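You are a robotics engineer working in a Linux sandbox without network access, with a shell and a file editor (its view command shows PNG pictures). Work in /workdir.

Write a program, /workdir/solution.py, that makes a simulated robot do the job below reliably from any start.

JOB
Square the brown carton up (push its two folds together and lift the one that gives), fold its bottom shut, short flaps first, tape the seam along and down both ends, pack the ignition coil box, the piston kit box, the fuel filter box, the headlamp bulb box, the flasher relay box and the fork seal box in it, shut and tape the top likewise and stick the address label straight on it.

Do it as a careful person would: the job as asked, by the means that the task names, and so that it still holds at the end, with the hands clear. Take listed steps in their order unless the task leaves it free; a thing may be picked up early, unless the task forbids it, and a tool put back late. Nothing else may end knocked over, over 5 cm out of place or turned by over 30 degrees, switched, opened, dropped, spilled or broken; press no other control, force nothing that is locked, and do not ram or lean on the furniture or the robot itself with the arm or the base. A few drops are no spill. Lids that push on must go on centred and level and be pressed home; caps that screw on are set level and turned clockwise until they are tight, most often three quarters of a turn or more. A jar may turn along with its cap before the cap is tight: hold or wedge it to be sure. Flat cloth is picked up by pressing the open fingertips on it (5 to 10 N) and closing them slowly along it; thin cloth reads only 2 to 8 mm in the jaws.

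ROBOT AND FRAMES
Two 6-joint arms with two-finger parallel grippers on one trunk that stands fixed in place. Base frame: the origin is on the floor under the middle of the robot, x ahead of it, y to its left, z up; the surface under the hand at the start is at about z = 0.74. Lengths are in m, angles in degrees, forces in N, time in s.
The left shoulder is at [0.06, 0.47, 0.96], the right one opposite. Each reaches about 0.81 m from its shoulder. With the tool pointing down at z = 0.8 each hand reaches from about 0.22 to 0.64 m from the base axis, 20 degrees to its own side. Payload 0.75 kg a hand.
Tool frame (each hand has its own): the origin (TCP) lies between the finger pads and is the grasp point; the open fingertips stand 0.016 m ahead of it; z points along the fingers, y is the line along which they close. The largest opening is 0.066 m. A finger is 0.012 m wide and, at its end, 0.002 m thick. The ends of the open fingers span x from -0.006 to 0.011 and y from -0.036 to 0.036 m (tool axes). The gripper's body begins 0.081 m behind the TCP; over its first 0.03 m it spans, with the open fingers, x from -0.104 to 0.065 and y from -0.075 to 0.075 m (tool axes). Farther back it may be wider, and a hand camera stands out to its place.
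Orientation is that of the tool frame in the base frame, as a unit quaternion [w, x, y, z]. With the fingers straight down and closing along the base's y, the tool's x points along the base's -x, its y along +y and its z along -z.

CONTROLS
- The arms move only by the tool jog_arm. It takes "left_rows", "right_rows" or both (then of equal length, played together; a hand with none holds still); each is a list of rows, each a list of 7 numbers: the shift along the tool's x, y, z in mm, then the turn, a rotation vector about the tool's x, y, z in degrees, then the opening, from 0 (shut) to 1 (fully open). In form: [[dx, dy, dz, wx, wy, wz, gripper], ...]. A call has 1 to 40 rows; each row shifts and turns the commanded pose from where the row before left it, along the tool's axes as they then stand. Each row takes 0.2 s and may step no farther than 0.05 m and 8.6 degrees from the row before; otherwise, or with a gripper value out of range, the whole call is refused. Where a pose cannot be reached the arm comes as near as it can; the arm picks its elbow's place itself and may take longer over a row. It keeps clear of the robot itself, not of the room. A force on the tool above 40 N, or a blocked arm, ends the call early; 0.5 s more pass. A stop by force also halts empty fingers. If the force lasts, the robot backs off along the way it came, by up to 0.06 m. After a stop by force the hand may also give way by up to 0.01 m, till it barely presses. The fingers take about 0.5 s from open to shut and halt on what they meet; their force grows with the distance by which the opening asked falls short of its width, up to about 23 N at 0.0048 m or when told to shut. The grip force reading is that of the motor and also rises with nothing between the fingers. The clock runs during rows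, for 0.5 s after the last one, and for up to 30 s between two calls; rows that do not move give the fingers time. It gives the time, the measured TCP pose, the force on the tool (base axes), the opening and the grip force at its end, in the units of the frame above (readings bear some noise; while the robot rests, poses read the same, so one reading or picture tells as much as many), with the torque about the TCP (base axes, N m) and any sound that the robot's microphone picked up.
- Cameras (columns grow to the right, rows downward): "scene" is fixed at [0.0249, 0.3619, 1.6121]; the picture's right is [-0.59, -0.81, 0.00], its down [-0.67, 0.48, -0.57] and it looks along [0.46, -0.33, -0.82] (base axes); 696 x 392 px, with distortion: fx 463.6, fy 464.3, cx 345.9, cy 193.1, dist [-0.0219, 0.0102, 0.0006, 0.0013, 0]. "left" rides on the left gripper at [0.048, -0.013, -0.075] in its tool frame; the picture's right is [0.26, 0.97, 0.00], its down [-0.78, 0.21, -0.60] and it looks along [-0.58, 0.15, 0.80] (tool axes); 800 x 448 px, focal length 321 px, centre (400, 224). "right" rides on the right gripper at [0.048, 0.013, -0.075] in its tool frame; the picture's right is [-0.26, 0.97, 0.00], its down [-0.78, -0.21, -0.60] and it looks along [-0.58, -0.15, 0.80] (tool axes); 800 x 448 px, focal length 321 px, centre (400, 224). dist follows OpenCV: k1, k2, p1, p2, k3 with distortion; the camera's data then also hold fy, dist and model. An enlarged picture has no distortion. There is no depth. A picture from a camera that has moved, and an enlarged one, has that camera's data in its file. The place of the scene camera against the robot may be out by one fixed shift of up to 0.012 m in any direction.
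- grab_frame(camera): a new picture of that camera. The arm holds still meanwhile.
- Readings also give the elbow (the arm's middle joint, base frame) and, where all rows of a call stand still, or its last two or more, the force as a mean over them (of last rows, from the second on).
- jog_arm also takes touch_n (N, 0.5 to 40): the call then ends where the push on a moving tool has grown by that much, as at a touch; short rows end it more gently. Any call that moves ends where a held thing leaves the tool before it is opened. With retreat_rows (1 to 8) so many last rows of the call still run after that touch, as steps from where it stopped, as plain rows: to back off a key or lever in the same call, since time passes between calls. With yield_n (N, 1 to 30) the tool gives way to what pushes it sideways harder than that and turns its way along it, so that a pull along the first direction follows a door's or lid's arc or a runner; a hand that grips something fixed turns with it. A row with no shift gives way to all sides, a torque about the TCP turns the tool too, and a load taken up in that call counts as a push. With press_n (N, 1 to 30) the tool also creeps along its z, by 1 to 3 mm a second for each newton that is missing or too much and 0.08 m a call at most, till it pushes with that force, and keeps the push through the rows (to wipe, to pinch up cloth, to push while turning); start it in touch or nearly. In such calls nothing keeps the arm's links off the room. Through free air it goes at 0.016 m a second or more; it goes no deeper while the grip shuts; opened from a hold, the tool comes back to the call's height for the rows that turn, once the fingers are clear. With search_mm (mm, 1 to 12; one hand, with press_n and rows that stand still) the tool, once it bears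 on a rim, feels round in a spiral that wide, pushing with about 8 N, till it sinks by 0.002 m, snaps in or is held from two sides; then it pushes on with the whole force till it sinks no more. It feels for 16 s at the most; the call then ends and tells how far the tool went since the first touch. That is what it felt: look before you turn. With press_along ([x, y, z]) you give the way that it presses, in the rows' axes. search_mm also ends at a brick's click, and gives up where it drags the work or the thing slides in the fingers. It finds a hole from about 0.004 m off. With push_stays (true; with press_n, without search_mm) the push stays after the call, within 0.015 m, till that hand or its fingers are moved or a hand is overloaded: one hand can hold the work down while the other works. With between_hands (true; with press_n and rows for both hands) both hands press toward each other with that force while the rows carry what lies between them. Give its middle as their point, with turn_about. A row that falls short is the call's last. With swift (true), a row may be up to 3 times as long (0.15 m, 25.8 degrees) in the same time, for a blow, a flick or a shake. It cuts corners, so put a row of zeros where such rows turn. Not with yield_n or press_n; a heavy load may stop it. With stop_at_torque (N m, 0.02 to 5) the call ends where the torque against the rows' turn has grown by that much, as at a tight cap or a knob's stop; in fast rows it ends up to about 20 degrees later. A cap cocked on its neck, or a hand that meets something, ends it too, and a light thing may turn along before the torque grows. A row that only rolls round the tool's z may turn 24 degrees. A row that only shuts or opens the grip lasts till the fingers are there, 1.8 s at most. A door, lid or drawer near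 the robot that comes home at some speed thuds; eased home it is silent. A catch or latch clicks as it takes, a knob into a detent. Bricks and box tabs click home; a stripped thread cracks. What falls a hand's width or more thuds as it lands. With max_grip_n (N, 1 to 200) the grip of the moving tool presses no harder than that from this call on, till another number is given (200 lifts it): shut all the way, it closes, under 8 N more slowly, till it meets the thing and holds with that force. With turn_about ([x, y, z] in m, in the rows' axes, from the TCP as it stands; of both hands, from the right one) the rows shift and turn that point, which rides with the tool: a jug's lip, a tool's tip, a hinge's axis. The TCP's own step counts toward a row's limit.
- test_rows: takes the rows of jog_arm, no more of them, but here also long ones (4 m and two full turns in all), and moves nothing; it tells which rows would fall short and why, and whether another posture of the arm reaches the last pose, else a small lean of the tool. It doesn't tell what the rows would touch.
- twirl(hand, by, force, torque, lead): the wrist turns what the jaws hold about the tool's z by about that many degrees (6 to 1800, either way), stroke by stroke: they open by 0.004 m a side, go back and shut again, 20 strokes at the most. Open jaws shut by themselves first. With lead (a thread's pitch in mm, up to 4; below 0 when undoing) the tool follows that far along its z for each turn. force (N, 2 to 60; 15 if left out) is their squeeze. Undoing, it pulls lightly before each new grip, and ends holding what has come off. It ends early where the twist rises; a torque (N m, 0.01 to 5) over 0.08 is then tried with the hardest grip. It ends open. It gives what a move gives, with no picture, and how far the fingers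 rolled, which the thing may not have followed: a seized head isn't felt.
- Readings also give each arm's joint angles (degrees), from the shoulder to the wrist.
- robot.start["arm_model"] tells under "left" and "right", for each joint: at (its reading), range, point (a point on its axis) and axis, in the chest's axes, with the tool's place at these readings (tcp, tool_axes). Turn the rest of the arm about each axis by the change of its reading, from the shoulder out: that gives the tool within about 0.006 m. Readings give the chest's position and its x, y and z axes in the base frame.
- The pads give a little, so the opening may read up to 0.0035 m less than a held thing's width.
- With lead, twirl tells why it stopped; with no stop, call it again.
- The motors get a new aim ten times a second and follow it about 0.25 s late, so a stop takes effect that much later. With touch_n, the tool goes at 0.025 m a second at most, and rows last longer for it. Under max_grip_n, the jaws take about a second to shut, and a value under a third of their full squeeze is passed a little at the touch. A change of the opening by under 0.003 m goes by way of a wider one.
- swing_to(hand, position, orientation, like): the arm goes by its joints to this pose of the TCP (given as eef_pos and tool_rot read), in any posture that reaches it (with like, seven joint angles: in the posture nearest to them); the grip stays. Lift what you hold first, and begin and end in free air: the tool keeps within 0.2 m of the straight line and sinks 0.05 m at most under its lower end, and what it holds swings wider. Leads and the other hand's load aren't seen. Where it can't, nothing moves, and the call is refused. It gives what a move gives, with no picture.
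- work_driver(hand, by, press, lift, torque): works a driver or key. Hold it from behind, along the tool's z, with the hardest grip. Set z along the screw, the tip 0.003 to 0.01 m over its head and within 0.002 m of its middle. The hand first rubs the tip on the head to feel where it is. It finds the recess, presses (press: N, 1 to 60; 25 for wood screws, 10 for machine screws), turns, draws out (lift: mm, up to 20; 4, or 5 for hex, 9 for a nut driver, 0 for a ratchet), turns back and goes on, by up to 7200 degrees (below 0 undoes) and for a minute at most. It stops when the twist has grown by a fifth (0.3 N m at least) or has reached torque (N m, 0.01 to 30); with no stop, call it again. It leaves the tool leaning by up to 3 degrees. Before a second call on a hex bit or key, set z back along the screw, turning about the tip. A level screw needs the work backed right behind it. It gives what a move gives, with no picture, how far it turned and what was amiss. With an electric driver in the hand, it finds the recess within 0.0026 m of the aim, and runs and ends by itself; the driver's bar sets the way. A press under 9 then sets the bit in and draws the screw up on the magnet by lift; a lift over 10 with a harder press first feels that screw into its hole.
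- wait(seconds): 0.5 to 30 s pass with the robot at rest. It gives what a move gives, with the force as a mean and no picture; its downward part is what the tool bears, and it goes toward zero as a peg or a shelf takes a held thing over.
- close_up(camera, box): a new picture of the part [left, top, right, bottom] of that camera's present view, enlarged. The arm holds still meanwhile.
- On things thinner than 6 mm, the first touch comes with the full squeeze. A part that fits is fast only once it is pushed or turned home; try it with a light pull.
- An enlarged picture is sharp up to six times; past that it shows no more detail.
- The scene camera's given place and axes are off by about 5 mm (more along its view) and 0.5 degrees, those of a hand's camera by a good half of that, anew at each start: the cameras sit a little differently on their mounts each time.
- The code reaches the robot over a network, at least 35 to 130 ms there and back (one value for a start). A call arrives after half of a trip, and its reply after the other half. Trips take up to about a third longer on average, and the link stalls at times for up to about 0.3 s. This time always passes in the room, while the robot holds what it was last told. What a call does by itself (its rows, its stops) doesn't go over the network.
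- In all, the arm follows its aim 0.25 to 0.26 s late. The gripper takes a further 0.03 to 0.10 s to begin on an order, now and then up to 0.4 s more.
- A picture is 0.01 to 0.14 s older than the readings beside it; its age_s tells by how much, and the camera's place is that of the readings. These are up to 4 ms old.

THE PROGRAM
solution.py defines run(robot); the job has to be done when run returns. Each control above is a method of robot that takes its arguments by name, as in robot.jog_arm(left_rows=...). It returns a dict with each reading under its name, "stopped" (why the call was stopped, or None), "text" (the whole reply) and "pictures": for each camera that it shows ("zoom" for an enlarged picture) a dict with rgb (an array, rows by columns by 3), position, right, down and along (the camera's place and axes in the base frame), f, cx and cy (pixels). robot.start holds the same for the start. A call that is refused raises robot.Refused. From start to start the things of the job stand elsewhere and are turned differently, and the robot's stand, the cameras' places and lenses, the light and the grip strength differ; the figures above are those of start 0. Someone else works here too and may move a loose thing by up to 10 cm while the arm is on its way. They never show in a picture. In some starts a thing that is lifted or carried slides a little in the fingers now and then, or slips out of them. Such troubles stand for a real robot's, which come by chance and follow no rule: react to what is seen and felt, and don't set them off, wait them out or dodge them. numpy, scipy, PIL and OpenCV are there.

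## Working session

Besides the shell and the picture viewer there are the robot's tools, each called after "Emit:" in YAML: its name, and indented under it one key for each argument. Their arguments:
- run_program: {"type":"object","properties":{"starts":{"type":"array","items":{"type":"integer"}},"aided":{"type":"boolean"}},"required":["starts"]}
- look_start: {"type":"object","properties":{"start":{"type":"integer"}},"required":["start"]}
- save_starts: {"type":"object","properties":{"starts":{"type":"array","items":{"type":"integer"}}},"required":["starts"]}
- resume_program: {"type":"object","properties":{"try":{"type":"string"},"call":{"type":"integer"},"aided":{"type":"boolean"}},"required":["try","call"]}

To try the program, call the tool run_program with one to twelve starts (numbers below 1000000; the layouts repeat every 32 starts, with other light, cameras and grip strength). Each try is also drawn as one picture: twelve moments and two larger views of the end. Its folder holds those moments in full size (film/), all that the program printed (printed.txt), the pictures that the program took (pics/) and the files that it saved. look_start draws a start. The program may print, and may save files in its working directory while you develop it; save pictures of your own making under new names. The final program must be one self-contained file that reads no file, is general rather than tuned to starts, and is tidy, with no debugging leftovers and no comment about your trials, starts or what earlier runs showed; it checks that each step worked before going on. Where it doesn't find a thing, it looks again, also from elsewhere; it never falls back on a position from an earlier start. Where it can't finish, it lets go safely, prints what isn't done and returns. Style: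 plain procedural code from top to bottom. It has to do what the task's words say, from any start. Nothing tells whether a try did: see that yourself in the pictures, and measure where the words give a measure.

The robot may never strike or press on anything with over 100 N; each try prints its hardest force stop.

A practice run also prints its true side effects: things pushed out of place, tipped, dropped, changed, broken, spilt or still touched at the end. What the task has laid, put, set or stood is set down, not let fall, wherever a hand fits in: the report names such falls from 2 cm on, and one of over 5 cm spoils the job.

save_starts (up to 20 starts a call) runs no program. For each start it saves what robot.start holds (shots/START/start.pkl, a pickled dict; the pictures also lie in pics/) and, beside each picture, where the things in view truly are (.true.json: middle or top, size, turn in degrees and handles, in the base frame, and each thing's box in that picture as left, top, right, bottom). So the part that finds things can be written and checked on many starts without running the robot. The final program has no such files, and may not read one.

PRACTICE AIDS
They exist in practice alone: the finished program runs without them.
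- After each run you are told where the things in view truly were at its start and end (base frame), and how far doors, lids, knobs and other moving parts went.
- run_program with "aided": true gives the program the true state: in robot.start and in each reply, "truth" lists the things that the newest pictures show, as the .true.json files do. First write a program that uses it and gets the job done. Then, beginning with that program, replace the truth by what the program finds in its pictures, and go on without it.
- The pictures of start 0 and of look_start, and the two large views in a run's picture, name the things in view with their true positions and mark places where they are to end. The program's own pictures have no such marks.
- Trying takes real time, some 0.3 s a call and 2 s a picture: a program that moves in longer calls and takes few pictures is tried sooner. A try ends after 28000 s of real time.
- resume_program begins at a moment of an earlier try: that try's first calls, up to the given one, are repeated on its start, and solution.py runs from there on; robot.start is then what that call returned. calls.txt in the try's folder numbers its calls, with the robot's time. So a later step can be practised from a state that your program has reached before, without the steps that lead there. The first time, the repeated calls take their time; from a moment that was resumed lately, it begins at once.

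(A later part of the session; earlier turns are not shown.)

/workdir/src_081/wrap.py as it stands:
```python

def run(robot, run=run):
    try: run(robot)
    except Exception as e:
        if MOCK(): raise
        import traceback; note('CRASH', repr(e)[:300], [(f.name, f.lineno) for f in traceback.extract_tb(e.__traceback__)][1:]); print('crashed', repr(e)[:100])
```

```bash
cd /workdir; wc -l src/*.py; cat tools/mk.sh; cat tools/m.sh; cat src/move.py
```

```text
   25 src/base0.py
  129 src/calib.py
   67 src/carton.py
  153 src/dev.py
  141 src/find.py
   11 src/geom.py
   56 src/job.py
   98 src/kin.py
   71 src/label.py
  306 src/move.py
  176 src/open.py
   85 src/pack.py
  155 src/see.py
   41 src/see0.py
  106 src/shut.py
  209 src/tape.py
    6 src/wrap.py
 1835 total
#!/bin/bash
cd /workdir; cat src/{kin,geom,move,dev,carton,calib,see,find,open,shut,tape,pack,label,job}.py "$@" src/wrap.py > solution.py; python3 -c "import ast;ast.parse(open('solution.py').read())"
#!/bin/bash
for s in "$@"; do python3 /workdir/tools/mock.py $s 2>&1 | grep -E "WARN|mock ok|Error|test line" | awk '/^WARN/{k=$0; sub(/^WARN call [0-9]+ /,"",k); sub(/\|.*/,"",k); gsub(/[-0-9]/,"",k); if(seen[k]++>=2) next} {print}' | cut -c1-420; done

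MAX_OPENING = 0.066
TABLE = 0.74
STIFFNESS = np.array([64.0, 400, 340, 38, 60, 15])
FULL_REACH, FINGERTIP = 0.6, np.array([0.0025, 0, 0.016])
CLUTTER_TOP, SIDE_WALL, BACK_CARD, CARD_TOP = 0.81, -0.55, 0.64, 1.05
TRUNK, BASE_FRONT, BASE_TOP = 0.04, 0.21, 0.83

class Trouble(Exception):
    pass

class Slipped(Trouble):
    pass

def begin(robot):
    S['robot'], S['sounds'], S['solids'], S['size'] = robot, '', [], dict(THINGS)
    S['offset'], S['table'] = {h: np.zeros(6) for h in HANDS}, TABLE
    S['grip'] = {h: 1.0 for h in HANDS}
    S.update({name: {} for name in ('aim', 'cmd', 'lag', 'q', 'push', 'mount', 'clear', 'gain', 'contact', 'weight', 'load', 'held')})
    take_reply(robot.start)
    for h in HANDS:
        aim_here(h)
        carry_nothing(h)
        (p, R), picture = pose(h), robot.start['pictures'][h]
        S['mount'][h] = R.T @ (picture['position'] - p), R.T @ tool(picture['along'], picture['right'])

def carry_nothing(hand):
    S['contact'][hand], S['weight'][hand], S['load'][hand], S['held'][hand] = FINGERTIP, (0.0, np.zeros(3)), np.zeros((0, 4)), None

def take_reply(reply):
    S['reply'] = reply
    S['sounds'] += ' '.join(re.findall(r'heard:(.*)', reply['text']))
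    for h in HANDS:
        listed = read_joints(h, reply)
        solved = ik(h, np.array(reply[h + '_eef_pos']), quat_mat(reply[h + '_tool_rot']), listed)
        S['q'][h] = listed if solved is None or np.abs(solved - listed).max() > 0.004 else solved
    return reply

def sag_and_friction(hand, q):
    p, R, points, axes = chain(hand, q)
    lever = lambda x: np.einsum('ij,ij->i', np.cross(x - points, -EZ), axes)
    g = 0.5 * (lever(points[2]) * [0, 1, 0, 0, 0, 0] + lever(points[3]) + lever(p))
    sag = g * [0, -1.8, -1.0, -4.5, -3.2, 0] - [0, 0, 0.15, 0, 0, 0]
    weight, middle = S['weight'][hand]
    return np.radians(sag) - weight * lever(p + R @ middle) / STIFFNESS, np.radians([0.15, 0.22 + abs(g[1]), 0.48, 0.27, 0.28, 0.2])

def aim_here(hand):
    S['aim'][hand] = S['q'][hand].copy()
    S['cmd'][hand] = S['q'][hand].copy()
    S['lag'][hand], S['push'][hand] = np.zeros(6), np.zeros(3)

def compliance(hand, q):
    p, R, points, axes = chain(hand, q + S['offset'][hand])
    return np.cross(axes, p + R @ S['contact'][hand] - points) / STIFFNESS[:, None]

def command(hand):
    q = S['aim'][hand]
    return np.clip(q + S['lag'][hand] + compliance(hand, q) @ S['push'][hand] + sag_and_friction(hand, q)[0], JOINT_LOW, JOINT_HIGH)

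def resync(hand):
    q = command(hand)
    p, R = fk(hand, q)
    angles = np.insert(np.degrees(q * JOINT_SIGN[hand]) + [0, 0, 90, 0, 0, 0], 2, 0.0)
    try:
        take_reply(S['robot'].swing_to(hand=hand, position=p.tolist(), orientation=Rot.from_matrix(R).as_quat()[[3, 0, 1, 2]].tolist(), like=angles.tolist()))
    except S['robot'].Refused:
        q = S['q'][hand].copy(); note('resync refused', hand)
    S['cmd'][hand] = q

def pose(hand):
    return fk(hand, S['q'][hand] + S['offset'][hand])

def aimed(hand):
    return fk(hand, S['aim'][hand] + S['offset'][hand])

def between(a, b, t):
    return a[0] + (b[0] - a[0]) * t, a[1] @ rotvec(logrot(a[1].T @ b[1]) * t)

def joint_path(hand, poses):
    q = S['aim'][hand] + S['offset'][hand]
    path = []
    for p, R in poses:
        q = ik(hand, p, R, q)
        if margin(q) < -0.5:
            raise Trouble('%s hand cannot reach %s %s %s' % (hand, np.round(p, 3), np.round(R.T, 2).tolist(), q if q is None else np.degrees(q).round()))
        path.append(q - S['offset'][hand])
    return path

def rows_between(hand, a, b, parts=1):
    a, b = fk(hand, a), fk(hand, b)
    poses = [between(a, b, i / parts) for i in range(parts + 1)]
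    return [[float(v) for v in (*R0.T @ (p1 - p0) * 1000, *np.degrees(logrot(R0.T @ R1)), S['grip'][hand])] for (p0, R0), (p1, R1) in zip(poses, poses[1:])]

def send(rows, **options):
    """Plays the rows; gives None, or the number of the row in which the robot stopped."""
    total = len(next(iter(rows.values())))
    size = int(np.ceil(total / np.ceil(total / 40)))
    for first in range(0, total, size):
        reply = take_reply(S['robot'].jog_arm(**{h + '_rows': r[first:first + size] for h, r in rows.items()}, **options))
        why = reply['stopped'] or ''.join(re.findall(r'.*out of reach.*', reply['text']))
        if why:
            note('stopped', why[:150]) #dev
            S['stop'] = why
            for h in rows:
                aim_here(h)
            for h in HANDS:
                resync(h)
            row = re.search(r'row (\d+)', why)
            return first + (int(row.group(1)) - 1 if row else 0)

def play(paths, grips=None, push=None, again=True, **options):
    commands, rows, step_of_row = {}, {h: [] for h in paths}, []
    grips = grips or {h: [S['grip'][h]] * len(path) for h, path in paths.items()}
    for h, path in paths.items():
        commands[h] = [S['cmd'][h]]
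        first, last = S['push'][h], (push or {}).get(h, np.zeros(3))
        for k, q in enumerate(path):
            friction = sag_and_friction(h, q)[1]
            S['push'][h] = first + (last - first) * min(1, (k + 1) / min(len(path), 6))
            S['lag'][h] = np.clip(S['lag'][h] + (q - S['aim'][h]) * 3, -friction, friction)
            S['aim'][h] = q
            commands[h].append(command(h))
        S['cmd'][h] = commands[h][-1]
    for k in range(len(next(iter(paths.values())))):
        steps = [(fk(h, c[k]), fk(h, c[k + 1])) for h, c in commands.items()]
        parts = 1 + int(max(max(np.linalg.norm(b[0] - a[0]) / 0.048, np.degrees(np.linalg.norm(logrot(a[1].T @ b[1]))) / 8.4) for a, b in steps))
        step_of_row += [k] * parts
        for h in paths:
            S['grip'][h] = grips[h][k]
            rows[h] += rows_between(h, commands[h][k], commands[h][k + 1], parts)
    row = send(rows, **options)
    for h, name in S['held'].items():
        if name and S['reply'][h + '_grip_width'] < S['size'][name][2] - 0.008:
            raise Slipped('the %s has slipped out of the fingers' % name)
    if row is None or 'as was asked' in S['stop']:
        return row is None
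    if 'left the' in S['stop']:
        raise Slipped('a thing has slipped out of the fingers')
    if not again:
        raise Trouble(S['stop'])
    k = step_of_row[min(row, len(step_of_row) - 1)]
    lead_in = {h: list(np.linspace(S['aim'][h], path[k], 6)[1:]) for h, path in paths.items()}
    rest = {h: lead_in[h] + [q for a, b in zip(path[k:], path[k + 1:]) for q in ((a + b) / 2, b)] for h, path in paths.items()}
    return play(rest, {h: [g[k]] * 5 + list(np.repeat(g[k + 1:], 2)) for h, g in grips.items()}, push, again=False, **options)

def ease(hand, goals):
    """How well the arm reaches all the goals: in metres short of its full stretch."""
    return FULL_REACH - max(np.linalg.norm(goal[0] - goal[1][:, 2] * WRIST_TO_TCP - SHOULDER[hand]) for goal in goals)

def within_reach(hand, goal):
    """The goal, leant toward the shoulder about the hand's point of contact as far as the arm needs it."""
    pivot = goal[0] + goal[1] @ S['contact'][hand]
    for lean in range(15):
        turn = turned(unit(np.cross(SHOULDER[hand] - pivot, goal[1][:, 2])), lean)
        leant = (pivot + turn @ (goal[0] - pivot), turn @ goal[1], *goal[2:])
        if ease(hand, [leant]) > 0.011:
            break
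    if lean: note('LEAN', hand, lean, goal[0]) #dev
    return leant

def waypoints_of(left, right):
    return {h: [within_reach(h, goal) for goal in (g if isinstance(g, list) else [g])] for h, g in zip(HANDS, (left, right)) if g is not None}

def move(left=None, right=None, speed=0.2, **options):
    goals = waypoints_of(left, right)
    poses, grips = {h: [] for h in goals}, {h: [] for h in goals}
    last = {h: aimed(h) for h in goals}
    grip = dict(S['grip'])
    for k in range(max(len(g) for g in goals.values())):
        step = {h: g[min(k, len(g) - 1)] for h, g in goals.items()}
        n = max(max(np.linalg.norm(w[0] - last[h][0]) / (0.2 * speed),
                    np.degrees(np.linalg.norm(logrot(last[h][1].T @ w[1]))) / min(7.5, 60 * speed)) for h, w in step.items())
        n = max(1, int(np.ceil(n - 1e-6)))
        for h, w in step.items():
            grip[h] = w[2] if len(w) > 2 else grip[h]
            poses[h] += [between(last[h], (np.array(w[0], float), w[1]), (i + 1) / n) for i in range(n)]
            grips[h] += [grip[h]] * n
            last[h] = (np.array(w[0], float), w[1])
    return play({h: joint_path(h, poses[h]) for h in goals}, grips, **options)

def postures(hand, goal):
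    q = ik(hand, *goal[:2], np.zeros(6))
    return [] if q is None else [(q + np.pi) % (2 * np.pi) - np.pi for q in (q, q * [1, 1, 1, 1, -1, 1] + [0, 0, 0, np.pi, 0, np.pi])]

def room(hand, q, waypoints):
    least = margin(q)
    for a, b in zip(waypoints, waypoints[1:]):
        for t in np.linspace(0.1, 1, 10):
            if least > -1:
                q = ik(hand, *between(a, b, t), q)
                least = min(least, margin(q))
    return least

def arm_spheres(hand):
    return spheres(hand, S['aim'][hand] + S['offset'][hand], S['grip'][hand] * MAX_OPENING)

def gaps(hand, q, other, opening):
    centres, radii = spheres(hand, q, opening * MAX_OPENING)
    found = [(centres[:, 2] - radii).min() - CLUTTER_TOP, (centres[:, 1] - radii).min() - SIDE_WALL, (centres[:, 0] - radii).min() - TRUNK,
             np.maximum(centres[:, 0] - radii - BASE_FRONT, centres[:, 2] - radii - BASE_TOP).min(),
             np.maximum(BACK_CARD - centres[:, 0] - radii, centres[:, 2] - radii - CARD_TOP).min(),
             (np.linalg.norm(centres[:, None] - other[0], axis=2) - radii[:, None] - other[1]).min() - 0.02,
             2 * (FULL_REACH - np.linalg.norm(chain(hand, q)[2][3] - SHOULDER[hand]))]
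    for middle, axes, half in S['solids']:
        beyond = np.abs((centres - middle) @ axes) - half
        found.append((np.linalg.norm(np.maximum(beyond, 0), axis=1) + np.minimum(beyond.max(axis=1), 0) - radii).min())
    return np.array(found)

def joint_steps(corners, step):
    way = np.append(0, np.cumsum(np.abs(np.diff(corners, axis=0)).max(axis=1) + 1e-9))
    at = np.linspace(0, way[-1], 2 + int(way[-1] / step))[1:]
    return list(np.column_stack([np.interp(at, way, joint) for joint in np.transpose(corners)]))

def route(hand, start, goal):
    """Joint-space corners of a way that keeps clear of the known things: two random trees, then shortcuts."""
    other, opening = arm_spheres(HANDS[hand == 'left']), S['grip'][hand]
    ends = [(q, gaps(hand, q, other, opening) - 0.003) for q in (start, goal)]
    reach = np.array([0.5, 0.5, 0.4, 0.15, 0.2, 0.08])

    def free(a, b):
        steps = joint_steps([a, b], 0.06)
        for q in steps[::-4] + steps:
            need = np.minimum.reduce([np.minimum(0.02, gap + 0.12 * np.linalg.norm((q - end) * reach)) for end, gap in ends])
            if (gaps(hand, q, other, opening) < need).any():
                return False
        return True

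    def grow(tree, target, most):
        way = min(tree, key=lambda way: np.linalg.norm((way[-1] - target) * reach))
        q = way[-1] + (target - way[-1]) * min(1, most / (np.linalg.norm((way[-1] - target) * reach) + 1e-9))
        if free(way[-1], q):
            tree.append(way + [q])
            return tree[-1]

    dice, trees, corners = np.random.default_rng(0), ([[start]], [[goal]]), [start, goal] if free(start, goal) else None
    for k in range(3000):
        if corners:
            break
        sample = start + (goal - start) * dice.random() + dice.normal([0, -0.3, 0, 0, 0, 0], [0.25, 0.4, 0.4, 0.5, 0.5, 0.6]) * min(2, 0.7 + k / 500)
        out = grow(trees[k % 2], np.clip(sample, JOINT_LOW + 0.05, JOINT_HIGH - 0.05), 0.08)
        back = out and grow(trees[1 - k % 2], out[-1], 9)
        corners = back and (out + back[-2::-1])[::1 - 2 * (k % 2)]
    if not corners:
        raise Trouble('no free way for the %s hand' % hand)
    for _ in range(25 * (len(corners) > 2)):
        if len(corners) > 2:
            i, j = sorted(dice.choice(len(corners) - 1, 2, replace=False))
            a, b = (corners[k] + (corners[k + 1] - corners[k]) * dice.random() for k in (i, j))
            corners = corners[:i + 1] + [a, b] + corners[j + 1:] if free(a, b) else corners
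    return corners

def swing(left=None, right=None, speed=1.0):
    for hand, waypoints in waypoints_of(left, right).items():
        start = S['aim'][hand] + S['offset'][hand]
        options = [q for q in postures(hand, waypoints[0]) if margin(q) > -0.5]
        if not options:
            raise Trouble('%s hand cannot reach %s' % (hand, np.round(waypoints[0][0], 3)))
        end = max(options, key=lambda q: min(room(hand, q, waypoints), 10) * 5 - np.degrees(np.abs(q - start).max()) * 0.1)
        opening = waypoints[0][2] if len(waypoints[0]) > 2 else S['grip'][hand]
        S['grip'][hand] = min(S['grip'][hand], opening)
        t0 = time.process_time() #dev
        path = [q - S['offset'][hand] for q in joint_steps(route(hand, start, end), 0.09 * speed)]
        if time.process_time() - t0 > 1.5 or len(path) > 45: note('SLOW route', hand, len(path), round(time.process_time() - t0, 1)) #dev
        if not play({hand: path}, {hand: [S['grip'][hand]] * (len(path) - 1) + [opening]}):
            return False
    return True

def grip(left=None, right=None, rows=3, **options):
    goals = {h: g for h, g in zip(HANDS, (left, right)) if g is not None}
    return play({h: [S['aim'][h]] * rows for h in goals}, {h: [g] * rows for h, g in goals.items()}, **options)

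def come_away(hand, height):
    """The hand, empty, goes up to the height as straight as it can."""
    carry_nothing(hand)
    grip(**{hand: max(S['grip'][hand], 0.6)})
    p, R = aimed(hand)
    way = [(np.append(p[:2], z), R) for z in np.arange(p[2], height, 0.02)]
    within = list(itertools.takewhile(lambda goal: margin(ik(hand, *goal, S['aim'][hand] + S['offset'][hand])) > 0, way))
    if within:
        move(**{hand: within}, speed=0.1)

def settle(*hands, tolerance=0.0015, tries=3):
    for _ in range(tries):
        off = [h for h in hands if tolerance < np.linalg.norm(pose(h)[0] - aimed(h)[0]) < 0.02]
        if not off:
            return
        rows = {}
        for h in off:
            sag, friction = sag_and_friction(h, S['aim'][h])
            error = S['aim'][h] - S['q'][h]
            held = S['cmd'][h] - S['q'][h] - sag
            push = np.where(held * error > 0, np.maximum(np.abs(held), 0.7 * friction), 0.85 * friction) * np.sign(error)
            cmd = np.where(np.abs(error) > 0.001, S['aim'][h] + sag + push, S['cmd'][h])
            rows[h] = rows_between(h, S['cmd'][h], cmd)
            S['cmd'][h], S['lag'][h] = cmd, np.clip(cmd - S['aim'][h] - sag, -friction, friction)
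        if send(rows) is not None:
            return

def felt(hand):
    q = S['q'][hand]
    return np.linalg.lstsq(compliance(hand, q), S['cmd'][hand] - q - S['lag'][hand] - sag_and_friction(hand, q)[0], rcond=None)[0]

def heard(sound):
    """Whether the sound came since the last time of asking."""
    sounds, S['sounds'] = S['sounds'], ''
    return sound in sounds
```

```bash
cd /workdir; cat src/kin.py src/geom.py src/carton.py src/job.py src/pack.py src/label.py src/wrap.py
```

```text
import time, pickle #dev
import itertools
import re
import numpy as np
import cv2
from scipy.sparse import coo_matrix
from scipy.sparse.csgraph import connected_components
from scipy.spatial.transform import Rotation as Rot

HANDS = ('left', 'right')
SHOULDER = {'left': np.array([0.06, 0.47, 0.96]), 'right': np.array([0.06, -0.47, 0.96])}
JOINT_SIGN = {'left': np.array([-1, 1, 1, -1, 1, -1]), 'right': np.ones(6)}
JOINT_LOW = np.radians([-175, -104, -88, -175, -105, -175])
JOINT_HIGH = np.radians([175, 70, 88, 175, 126, 175])
UPPER_ARM = np.array([0.05955, 0.0, 0.3])
FOREARM, WRIST_TO_TCP = 0.3, 0.1998
TOOL_AT_ZERO = np.array([[0.0, 0, 1], [0, 1, 0], [-1, 0, 0]])
EX, EY, EZ = np.eye(3)
S = {}

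def unit(v):
    v = np.asarray(v, float)
    return v / np.linalg.norm(v)

def rx(a):
    c, s = np.cos(a), np.sin(a)
    return np.array([[1, 0, 0], [0, c, -s], [0, s, c]])

def ry(a):
    c, s = np.cos(a), np.sin(a)
    return np.array([[c, 0, s], [0, 1, 0], [-s, 0, c]])

def rz(a):
    c, s = np.cos(a), np.sin(a)
    return np.array([[c, -s, 0], [s, c, 0], [0, 0, 1]])

def rotvec(v):
    return cv2.Rodrigues(np.asarray(v, float))[0]

def sind(a):
    return np.sin(np.radians(a))

def cosd(a):
    return np.cos(np.radians(a))

def turned(axis, degrees):
    return rotvec(np.asarray(axis, float) * np.radians(degrees))

def logrot(R):
    return Rot.from_matrix(R).as_rotvec()

def tool(z, x):
    z = unit(z)
    x = unit(np.asarray(x, float) - z * (np.asarray(x, float) @ z))
    return np.column_stack([x, np.cross(z, x), z])

def chain(hand, q):
    R1 = rz(q[0]); R2 = R1 @ ry(q[1]); R3 = R2 @ ry(q[2]); R4 = R3 @ rx(q[3]); R5 = R4 @ ry(q[4]); R6 = R5 @ rx(q[5])
    shoulder = SHOULDER[hand]
    elbow = shoulder + R2 @ UPPER_ARM
    wrist = elbow + R3[:, 0] * FOREARM
    points = np.array([shoulder, shoulder, elbow, wrist, wrist, wrist])
    axes = np.array([EZ, R1[:, 1], R1[:, 1], R3[:, 0], R4[:, 1], R5[:, 0]])
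    return wrist + R5[:, 0] * WRIST_TO_TCP, R6 @ TOOL_AT_ZERO, points, axes

def fk(hand, q):
    return chain(hand, q)[:2]

def jacobian(hand, q):
    p, R, points, axes = chain(hand, q)
    return np.vstack([np.cross(axes, p - points).T, axes.T])

def ik(hand, p, R, near):
    w = p - R[:, 2] * WRIST_TO_TCP - SHOULDER[hand]
    upper = np.linalg.norm(UPPER_ARM)
    r, d = np.hypot(w[0], w[1]), np.linalg.norm(w)
    if d > upper + FOREARM - 0.002:
        return None
    q1 = np.arctan2(w[1], w[0])
    rise = np.arctan2(w[2], r) + np.arccos((upper ** 2 + d * d - FOREARM ** 2) / (2 * upper * d))
    q2 = np.arctan2(UPPER_ARM[2], UPPER_ARM[0]) - rise
    q3 = -np.arctan2(w[2] - upper * np.sin(rise), r - upper * np.cos(rise)) - q2
    M = (rz(q1) @ ry(q2 + q3)).T @ R @ TOOL_AT_ZERO.T
    options = []
    for s in (1, -1):
        q = np.array([q1, q2, q3, np.arctan2(s * M[1, 0], -s * M[2, 0]), s * np.arccos(np.clip(M[0, 0], -1, 1)), np.arctan2(s * M[0, 1], s * M[0, 2])])
        options.append(near + (q - near + np.pi) % (2 * np.pi) - np.pi)
    return min(options, key=lambda q: np.abs(q - near).sum())

def margin(q):
    return -9.0 if q is None else np.degrees(min((q - JOINT_LOW).min(), (JOINT_HIGH - q).min()))

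def quat_mat(q):
    return Rot.from_quat([q[1], q[2], q[3], q[0]]).as_matrix()

def read_joints(hand, reply):
    a = np.array(reply[hand + '_joint angles'], float)[[0, 1, 3, 4, 5, 6]]
    return np.radians(a - [0, 0, 90, 0, 0, 0]) * JOINT_SIGN[hand]

def spheres(hand, q, width):
    p, R, points, axes = chain(hand, q)
    balls = [(x, s * (width / 2 + y), z, r) for s in (-1, 1) for x, y, z, r in
             ((0.0025, 0.002, 0.012, 0.005), (0.002, 0.007, -0.003, 0.009), (0.001, 0.013, -0.026, 0.014), (0, 0.02, -0.056, 0.021))]
    balls += [(0, y, -0.098, 0.021) for y in (-0.052, -0.026, 0, 0.026, 0.052)]
    balls += [(-0.08, 0, -0.112, 0.029), (-0.045, 0, -0.115, 0.02), (0.052, -0.013 * np.sign(SHOULDER[hand][1]), -0.08, 0.016),
              (0, 0, -0.13, 0.033), (0, 0, -0.165, 0.033), (0, 0, -0.2, 0.036)]
    balls = np.vstack([balls, S['load'][hand]])
    arm = [points[3] + (points[2] - points[3]) * t for t in (0.2, 0.4, 0.6, 0.8, 1.0)]
    return np.vstack([p + balls[:, :3] @ R.T, arm]), np.append(balls[:, 3], [0.036] * 5)

HL, HW, HH, FLAP, BOARD = 0.11, 0.075, 0.0505, 0.075, 0.0035
BOXES = {'piston kit box': (-0.068, -0.038, 0.007), 'fuel filter box': (-0.068, 0.033, 0.007), 'flasher relay box': (0.068, -0.038, 0.007),
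         'headlamp bulb box': (0.068, 0.031, 0.007), 'ignition coil box': (0.0, 0.019, 0.0035), 'fork seal box': (0.0, 0.021, 0.0435)}
TRAY_FLOOR, GUN_MIDDLE, TAPING_PLACE = 0.004, 0.029, np.array([0.39, -0.05, 147])
THINGS = {'piston kit box': ('black', 0.058, 0.055, 0.046), 'fuel filter box': ('green', 0.07, 0.036, 0.04), 'flasher relay box': ('yellow', 0.05, 0.04, 0.042),
          'headlamp bulb box': ('blue', 0.068, 0.038, 0.042), 'ignition coil box': ('red', 0.095, 0.05, 0.044), 'fork seal box': ('purple', 0.08, 0.044, 0.028),
          'flat carton': ('card', 0.373, 0.251, 0.007), 'tray': ('tray', 0.3, 0.23, 0.012), 'tape gun': ('red', 0.128, 0.021, 0.041), 'label': ('white', 0.114, 0.076, 0.075)}
ROLLER, NOSE, ROLLER_RADIUS = np.array([0.235, -0.033, 0]), np.array([0.245, 0, -0.029]), 0.012

def tip(p, R, opening=0):
    return p - R @ FINGERTIP, R, opening

def shifted(goal, by):
    return (goal[0] + by, *goal[1:])

def carton_frame():
    rim, B = S['carton']
    return rim, B[:, 0], B[:, 1]

def keep_clear_of_carton(near=0, right=0, far=0, left=0):
    """Notes the carton, with its upper flaps folded in so far, as being in the way."""
    rim, U, N = carton_frame()
    S['flaps'] = near, right, far, left
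    S['solids'] = [(rim - EZ * 0.09, S['carton'][1], np.array([HL + BOARD, HW + BOARD, 0.09]))]
    for out, reach, half, angle in ((U, HL, HW, near), (-U, HL, HW, far), (-N, HW, HL, left), (N, HW, HL, right)):
        along, side = EZ * cosd(angle) - out * sind(angle), np.cross(out, EZ)
        S['solids'].append((rim + out * reach + along * FLAP / 2, np.column_stack([side, along, np.cross(side, along)]), np.array([half, FLAP / 2, 0.002])))
    S['panels'] = dict(zip(('body', 'near', 'far', 'left', 'right'), S['solids'])); mock_free() #dev

def brace(hand, out=0.0, z=-0.019, carton=None):
    """Open fingertips against an end wall: the left hand's on the near one, the right hand's on the far one."""
    rim, B = carton or S['carton']
    if hand == 'left':
        return tip(rim + B @ [HL + 0.007 + out, 0, z], B @ tool([-sind(38), 0, -cosd(38)], EX), 1)
    return tip(rim + B @ [-HL - 0.007 - out, 0, z], B @ turned(EX, -18) @ tool([sind(33), 0, -cosd(33)], -EX), 1)

def on_long_wall(hand, carton, roll, pitch, out=0.0, lift=0.0):
    """Open fingertips against a long wall; carton is the point between the hands and the carton's axes."""
    side = 1 if hand == 'right' else -1
    K = carton[1] @ turned(EY, roll + 16 * (side > 0))
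    return tip(carton[0] + EZ * lift + K[:, 1] * side * (HW + BOARD + 0.006 * abs(sind(pitch)) + out), K @ tool([0, -side * cosd(pitch), -sind(pitch)], EZ), 1)

def carry_between_hands(parts, squeeze):
    stages = [stage for part, _ in parts for stage in part]
    for hand in HANDS:
        swing(**{hand: [on_long_wall(hand, *stages[0], 0.025, 0.05)] + [on_long_wall(hand, *stage) for stage in stages]})
    mock_free('near', 'far', 'left', 'right', 'body') #dev
    move(**{h: [on_long_wall(h, *stages[0], 0.012, 0.008), on_long_wall(h, *stages[0], 0.003)] for h in HANDS}, speed=0.06)
    for part, speed in parts:
        force = part[-1][0][1][:, 1] * squeeze
        move(**{h: [on_long_wall(h, *stage) for stage in part] for h in HANDS}, speed=speed, push={'left': force, 'right': -force})
        rep('carry', pic=True) #dev
    move(**{h: [on_long_wall(h, *stages[-1], *away) for away in [(0, 0)] * 7 + [(0.008, 0.005), (0.02, 0.06)]] for h in HANDS}, speed=0.06)

def slide_carton(place):
    for _ in range(4):
        see_carton()
        rim, B = S['carton']
        goal = (np.append(place[:2], rim[2]), turned(EZ, place[2]))
        if np.linalg.norm(rim - goal[0]) < 0.012 and np.linalg.norm(logrot(goal[1].T @ B)) < np.radians(4):
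            return
        stages = [(between(shifted(S['carton'], -EZ * 0.033), shifted(goal, -EZ * 0.033), t), 180, -40) for t in (0, 0.5, 1)]
        carry_between_hands([(stages[:1], 0.02), (stages[1:], 0.05)], 9)
        S['carton'] = goal
        keep_clear_of_carton()
    raise Trouble('the carton does not slide to its place')

def look_round():
    for hand in HANDS:
        resync(hand)
    take_stock(calibrate())

def open_carton():
    lying = square_up()
    for _ in range(3):
        try:
            stand_up(*lying)
            return see_carton()
        except Trouble as trouble:
            note('STAND UP', trouble) #dev
            come_away('right', 1.0)
            lying = see_tube(*lying[:2])
    raise Trouble('the carton does not stand up')

def shut_top():
    slide_carton(TAPING_PLACE)
    fold_shut()

def let_go(hand):
    """Sets down what the hand holds, and takes it out of the way."""
    if S['held'][hand] == 'tape gun':
        put_gun_back()
    elif S['held'][hand]:
        swing(left=S['way back'], speed=0.7)
        move(left=S['way back'], speed=0.025, touch_n=15)
        carry_nothing(hand)
        grip(left=1)
    come_away(hand, 1.0)
    park(hand)

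def run(robot):
    robot = Counting(robot) #dev
    begin(robot)
    steps = [('find the things', look_round), ('square the carton up', open_carton), ('fold its bottom shut', fold_shut), ('tape its bottom', tape_shut),
             ('turn it over', turn_over), *[('pack the ' + name, pack, name) for name in BOXES],
             ('shut its top', shut_top), ('tape its top', tape_shut), ('stick the label on straight', stick_label)]
    steps[0] = ('find the things', start_up) #dev
    while steps:
        try:
            steps[0][1](*steps[0][2:])
        except (Trouble, robot.Refused) as trouble:
            print('Stopped: %s.' % trouble)
            note('TROUBLE', trouble, where_raised(trouble)) #dev
            break
        checkpoint(steps[0][0].replace(' ', '_')) #dev
        steps.pop(0)
    for hand in HANDS[::-1]:
        try:
            let_go(hand)
        except (Trouble, robot.Refused) as trouble:
            print('The %s hand is not clear: %s.' % (hand, trouble))
    print('Not done: %s.' % ', '.join(step[0] for step in steps) if steps else 'The carton is packed, taped and labelled.')

def turn_over():
    """The carton comes to stand beside the tray, where the left hand reaches all of its floor."""
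    short = max(0.164 - tray_edge(), 0)
    (rim, B), place = S['carton'], np.array([0.38 - min(0.5 * short, 0.018), 0.027 - short, 134 - min(110 * short, 4)])
    start, end = (rim - EZ * 0.07, B), (np.append(place[:2], S['table'] + BOARD + 0.069), turned(EZ, place[2]))
    aloft = (np.array([0.385, -0.02, 0.93]), turned(EZ, 160))
    carry_between_hands([([(start, 0, 32)], 0.02), ([(shifted(start, EZ * 0.04), 0, 25), (aloft, 14, 0)], 0.08), ([(aloft, roll, 0) for roll in range(30, 181, 30)], 0.1),
                         ([(shifted(end, EZ * 0.06), 180, -25), (shifted(end, EZ * 0.015), 180, -38)], 0.08), ([(end, 180, -38)], 0.03)], 7)
    S['carton'], S['shear'] = (np.append(place[:2], S['table'] + BOARD + 2 * HH), end[1]), 0
    keep_clear_of_carton()
    slide_carton(place)

def holding_box(name, middle, axes, opening=0, back=0.0):
    """The left hand, leaning along the box, with its fingertips on both sides of the box's top."""
    height, n = S['size'][name][3] - TRAY_FLOOR, BOXES[name][1]
    R = axes @ tool([-sind(25), 0, -cosd(25)], EX)
    return middle + axes @ [abs(n) - 0.025, 0, height / 2 + 0.002] - R[:, 2] * back, R, opening

def take_box(name):
    _, length, width, top = S['size'][name]
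    for attempt in range(6):
        foot, axes = locate(name, 'left')
        middle, loose = foot + EZ * (top + TRAY_FLOOR) / 2, min(1, (width + 0.02) / MAX_OPENING)
        ways = [[holding_box(name, middle, a, 1, 0.09), holding_box(name, middle, a, 1, 0.05), holding_box(name, middle, a, loose), holding_box(name, middle + EZ * 0.05, a)]
                for a in (axes, axes @ turned(EZ, 180))]
        toward_carton = -carton_frame()[2] * np.sign(BOXES[name][1]) - EX * 0.9
        hover, near, around, lifted = max(ways, key=lambda way: min(ease('left', way), 0.025) - 0.01 * way[0][1][:, 2] @ toward_carton)
        swing(left=[hover, around, lifted])
        move(left=near, speed=0.08)
        if not has_moved(name, 'left', foot, axes, 0.002 * attempt) and move(left=around, speed=0.025, touch_n=13):
            grip(left=0, rows=4)
            if MOCK(): return move(left=lifted, speed=0.1) #dev
            note('gripped', name, S['reply']['left_grip_width'], width) #dev
            if abs(S['reply']['left_grip_width'] - width) < 0.006:
                S['held']['left'], S['way back'] = name, [lifted[:2], around[:2]]
                move(left=lifted, speed=0.1)
                if attempt > 1 or not has_moved(name, 'left', foot, axes, 0.006, 0.05):
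                    return
                move(left=around[:2], speed=0.05)
                carry_nothing('left')
            grip(left=loose, rows=4)
        move(left=hover[:2], speed=0.08)
    raise Trouble('the %s cannot be picked up' % name)

def put_box_in(name):
    (_, length, width, top), (u, n, floor) = S['size'][name], BOXES[name]
    height, side, tilt = top - TRAY_FLOOR, np.sign(n), 20 * np.sign(u)
    rim, B = S['carton']
    p, R, _ = holding_box(name, np.zeros(3), np.eye(3))
    S['load']['left'] = np.array([(*(EX * a - p) @ R, 0.03) for a in (0.02 - length / 2, length / 2 - 0.02)])

    def inside(u, n, z, tilt):
        return holding_box(name, np.append(rim[:2], S['table'] + z) + B @ [u, n, 0], B @ turned(EY, -tilt) @ turned(EZ, -side * 90))

    low = floor + height / 2 * cosd(tilt) + width / 2 * abs(sind(tilt))
    u -= np.sign(u) * (height / 2 * abs(sind(tilt)) + width / 2 * (1 - cosd(tilt)))
    way_in = [inside(0.04, 0, 0.225, -20), inside(0.02, n * 0.5, 0.165, -10), inside(u * 0.55 + 0.01, n, 0.12, tilt * 0.5), inside(u, n, max(low + 0.015, 0.075), tilt), inside(u, n, low + 0.002, tilt)]
    note('ease', name, [round(ease('left', [w]) * 1e3) for w in way_in]) #dev
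    swing(left=way_in, speed=0.8)
    mock_free('body') #dev
    move(left=way_in[1:3], speed=0.1)
    move(left=way_in[3:], speed=0.025, touch_n=20)
    rep('down', ['left']) #dev
    carry_nothing('left')
    loose = min(1, (width + 0.007) / MAX_OPENING)
    grip(left=loose, rows=4)
    move(left=[(*w[:2], loose) for w in way_in[-2::-1] if w[0][2] > aimed('left')[0][2]], speed=0.12)
    S['tag'] = 'packed'; rep('out', ['left'], pic=rim) #dev
    t = truth().get(name); t and note('   ', name, ((A(*t['centre']) - rim) @ B * 1e3).round(), t['yaw'], t['tilt']) #dev
    mock_free() #dev

def pack(name):
    for _ in range(3):
        see_carton(('right', 'right'))
        try:
            take_box(name)
            put_box_in(name)
            return
        except Slipped:
            note('SLIPPED', name, pose('left')[0]) #dev
            come_away('left', carton_frame()[0][2] + FLAP + 0.04)
            if find_fallen_box(name):
                return
    raise Trouble('the %s keeps slipping out of the fingers' % name)

LABEL_LENGTH, LABEL_ASIDE = THINGS['label'][1], 0.03

def pinching(middle, along, pitch, ahead=0.0, lift=0.0, opening=0):
    """The fingertips over and under the near end of a label."""
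    R = tool(along * cosd(pitch) - EZ * sind(pitch), np.cross(EZ, along))
    return tip(middle + along * (ahead + 0.014 - LABEL_LENGTH / 2) + EZ * lift, R, opening)

def take_label():
    for attempt in range(4):
        middle, along = see_label()
        at = lambda *w: pinching(middle, along, 35, *w)
        way = [at(-0.026, 0.06, 0.3), at(-0.024, 0.003 * attempt * (-1) ** attempt, 0.3), at(0, -0.002, 0.3)]
        swing(right=way)
        move(right=way[1], speed=0.08)
        settle('right')
        move(right=way[2], speed=0.04)
        grip(right=0, rows=5)
        rep('pinched', ['right']); show('address') #dev
        move(right=[at(-0.01, 0.005), at(-0.022, 0.02), at(-0.032, 0.05)], speed=0.04)
        move(right=at(-0.02, 0.12), speed=0.1)
        S['tag'] = 'feeder' #dev
        view = prepare(take_picture('right'))
        white = evidence(view, 'white')[drawn(view, placed(block([0, -0.03, 0], [0.05, 0.03, THINGS['label'][3]])[:1], S['where']['label'])) > 0]
        note('white left on the feeder', (white > 0).sum(), len(white)); show('address') #dev
        if MOCK(): white = np.zeros(1) #dev
        if (white > 0).sum() <= 0.45 * len(white):
            R = aimed('right')[1]
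            S['load']['right'] = np.array([(*(R.T @ (along * cosd(a) - EZ * sind(a)) * d + [x, 0, 0.016]), 0.022) for d in (0.03, 0.085) for x in (-0.018, 0.018) for a in (10, 45)])
            return
    raise Trouble('the label does not come off its feeder')

def lay_label():
    rim, U, N = carton_frame()
    at = lambda *w: pinching(rim + N * LABEL_ASIDE + EZ * BOARD, -U, *w)
    swing(right=[at(38, 0.01, 0.105), at(40, 0, 0.01), at(40, -0.04, 0.01)], speed=0.7)
    rep('over', ['right'], pic=rim); show('address') #dev
    move(right=[at(39, 0.008, 0.06), at(40, 0, 0.025)], speed=0.05)
    move(right=at(40, -0.002, 0.014), speed=0.02)
    rep('down', ['right'], pic=rim); show('address') #dev
    grip(right=0.1)
    move(right=at(40, -0.03, 0.012, 0.1), speed=0.02)
    move(right=at(40, -0.045, 0.05, 0.1), speed=0.06)
    carry_nothing('right')
    rep('left', ['right'], pic=rim); show('address') #dev

def press_label():
    rim, U, N = carton_frame()
    R = tool(-EZ - U * 0.15, U)
    dab = lambda u, z: tip(rim + N * LABEL_ASIDE + U * u + EZ * (BOARD + z), R, 0.7)
    swing(right=[dab(-0.045, 0.04), dab(0.05, 0)])
    for u in (-0.045, -0.021, 0.003, 0.027, 0.05):
        move(right=[dab(u, 0.018), dab(u, 0.004)], speed=0.08)
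        move(right=[dab(u, 0)] * 4, speed=0.02, push={'right': -EZ * 7})
        rep('dabbed', ['right'], pic=rim); show('address') #dev
        move(right=dab(u, 0.018), speed=0.04)
    move(right=dab(u, 0.07))

def stick_label():
    rim, U, N = carton_frame()
    park('left')
    take_label()
    lay_label()
    press_label()
    see_carton(('right', 'right'))
    S['where']['label'] = np.append((rim + N * LABEL_ASIDE)[:2], np.degrees(np.arctan2(U[1], U[0])))
    S['size']['label'] = (*THINGS['label'][:3], 2 * HH + 2 * BOARD - 0.002)
    askew = np.degrees(np.arcsin(see_label()[1] @ carton_frame()[2]))
    note('label askew', askew) #dev
    if abs(askew) > 6:
        raise Trouble('the label lies %.0f degrees askew' % abs(askew))

def run(robot, run=run):
    try: run(robot)
    except Exception as e:
        if MOCK(): raise
        import traceback; note('CRASH', repr(e)[:300], [(f.name, f.lineno) for f in traceback.extract_tb(e.__traceback__)][1:]); print('crashed', repr(e)[:100])
```

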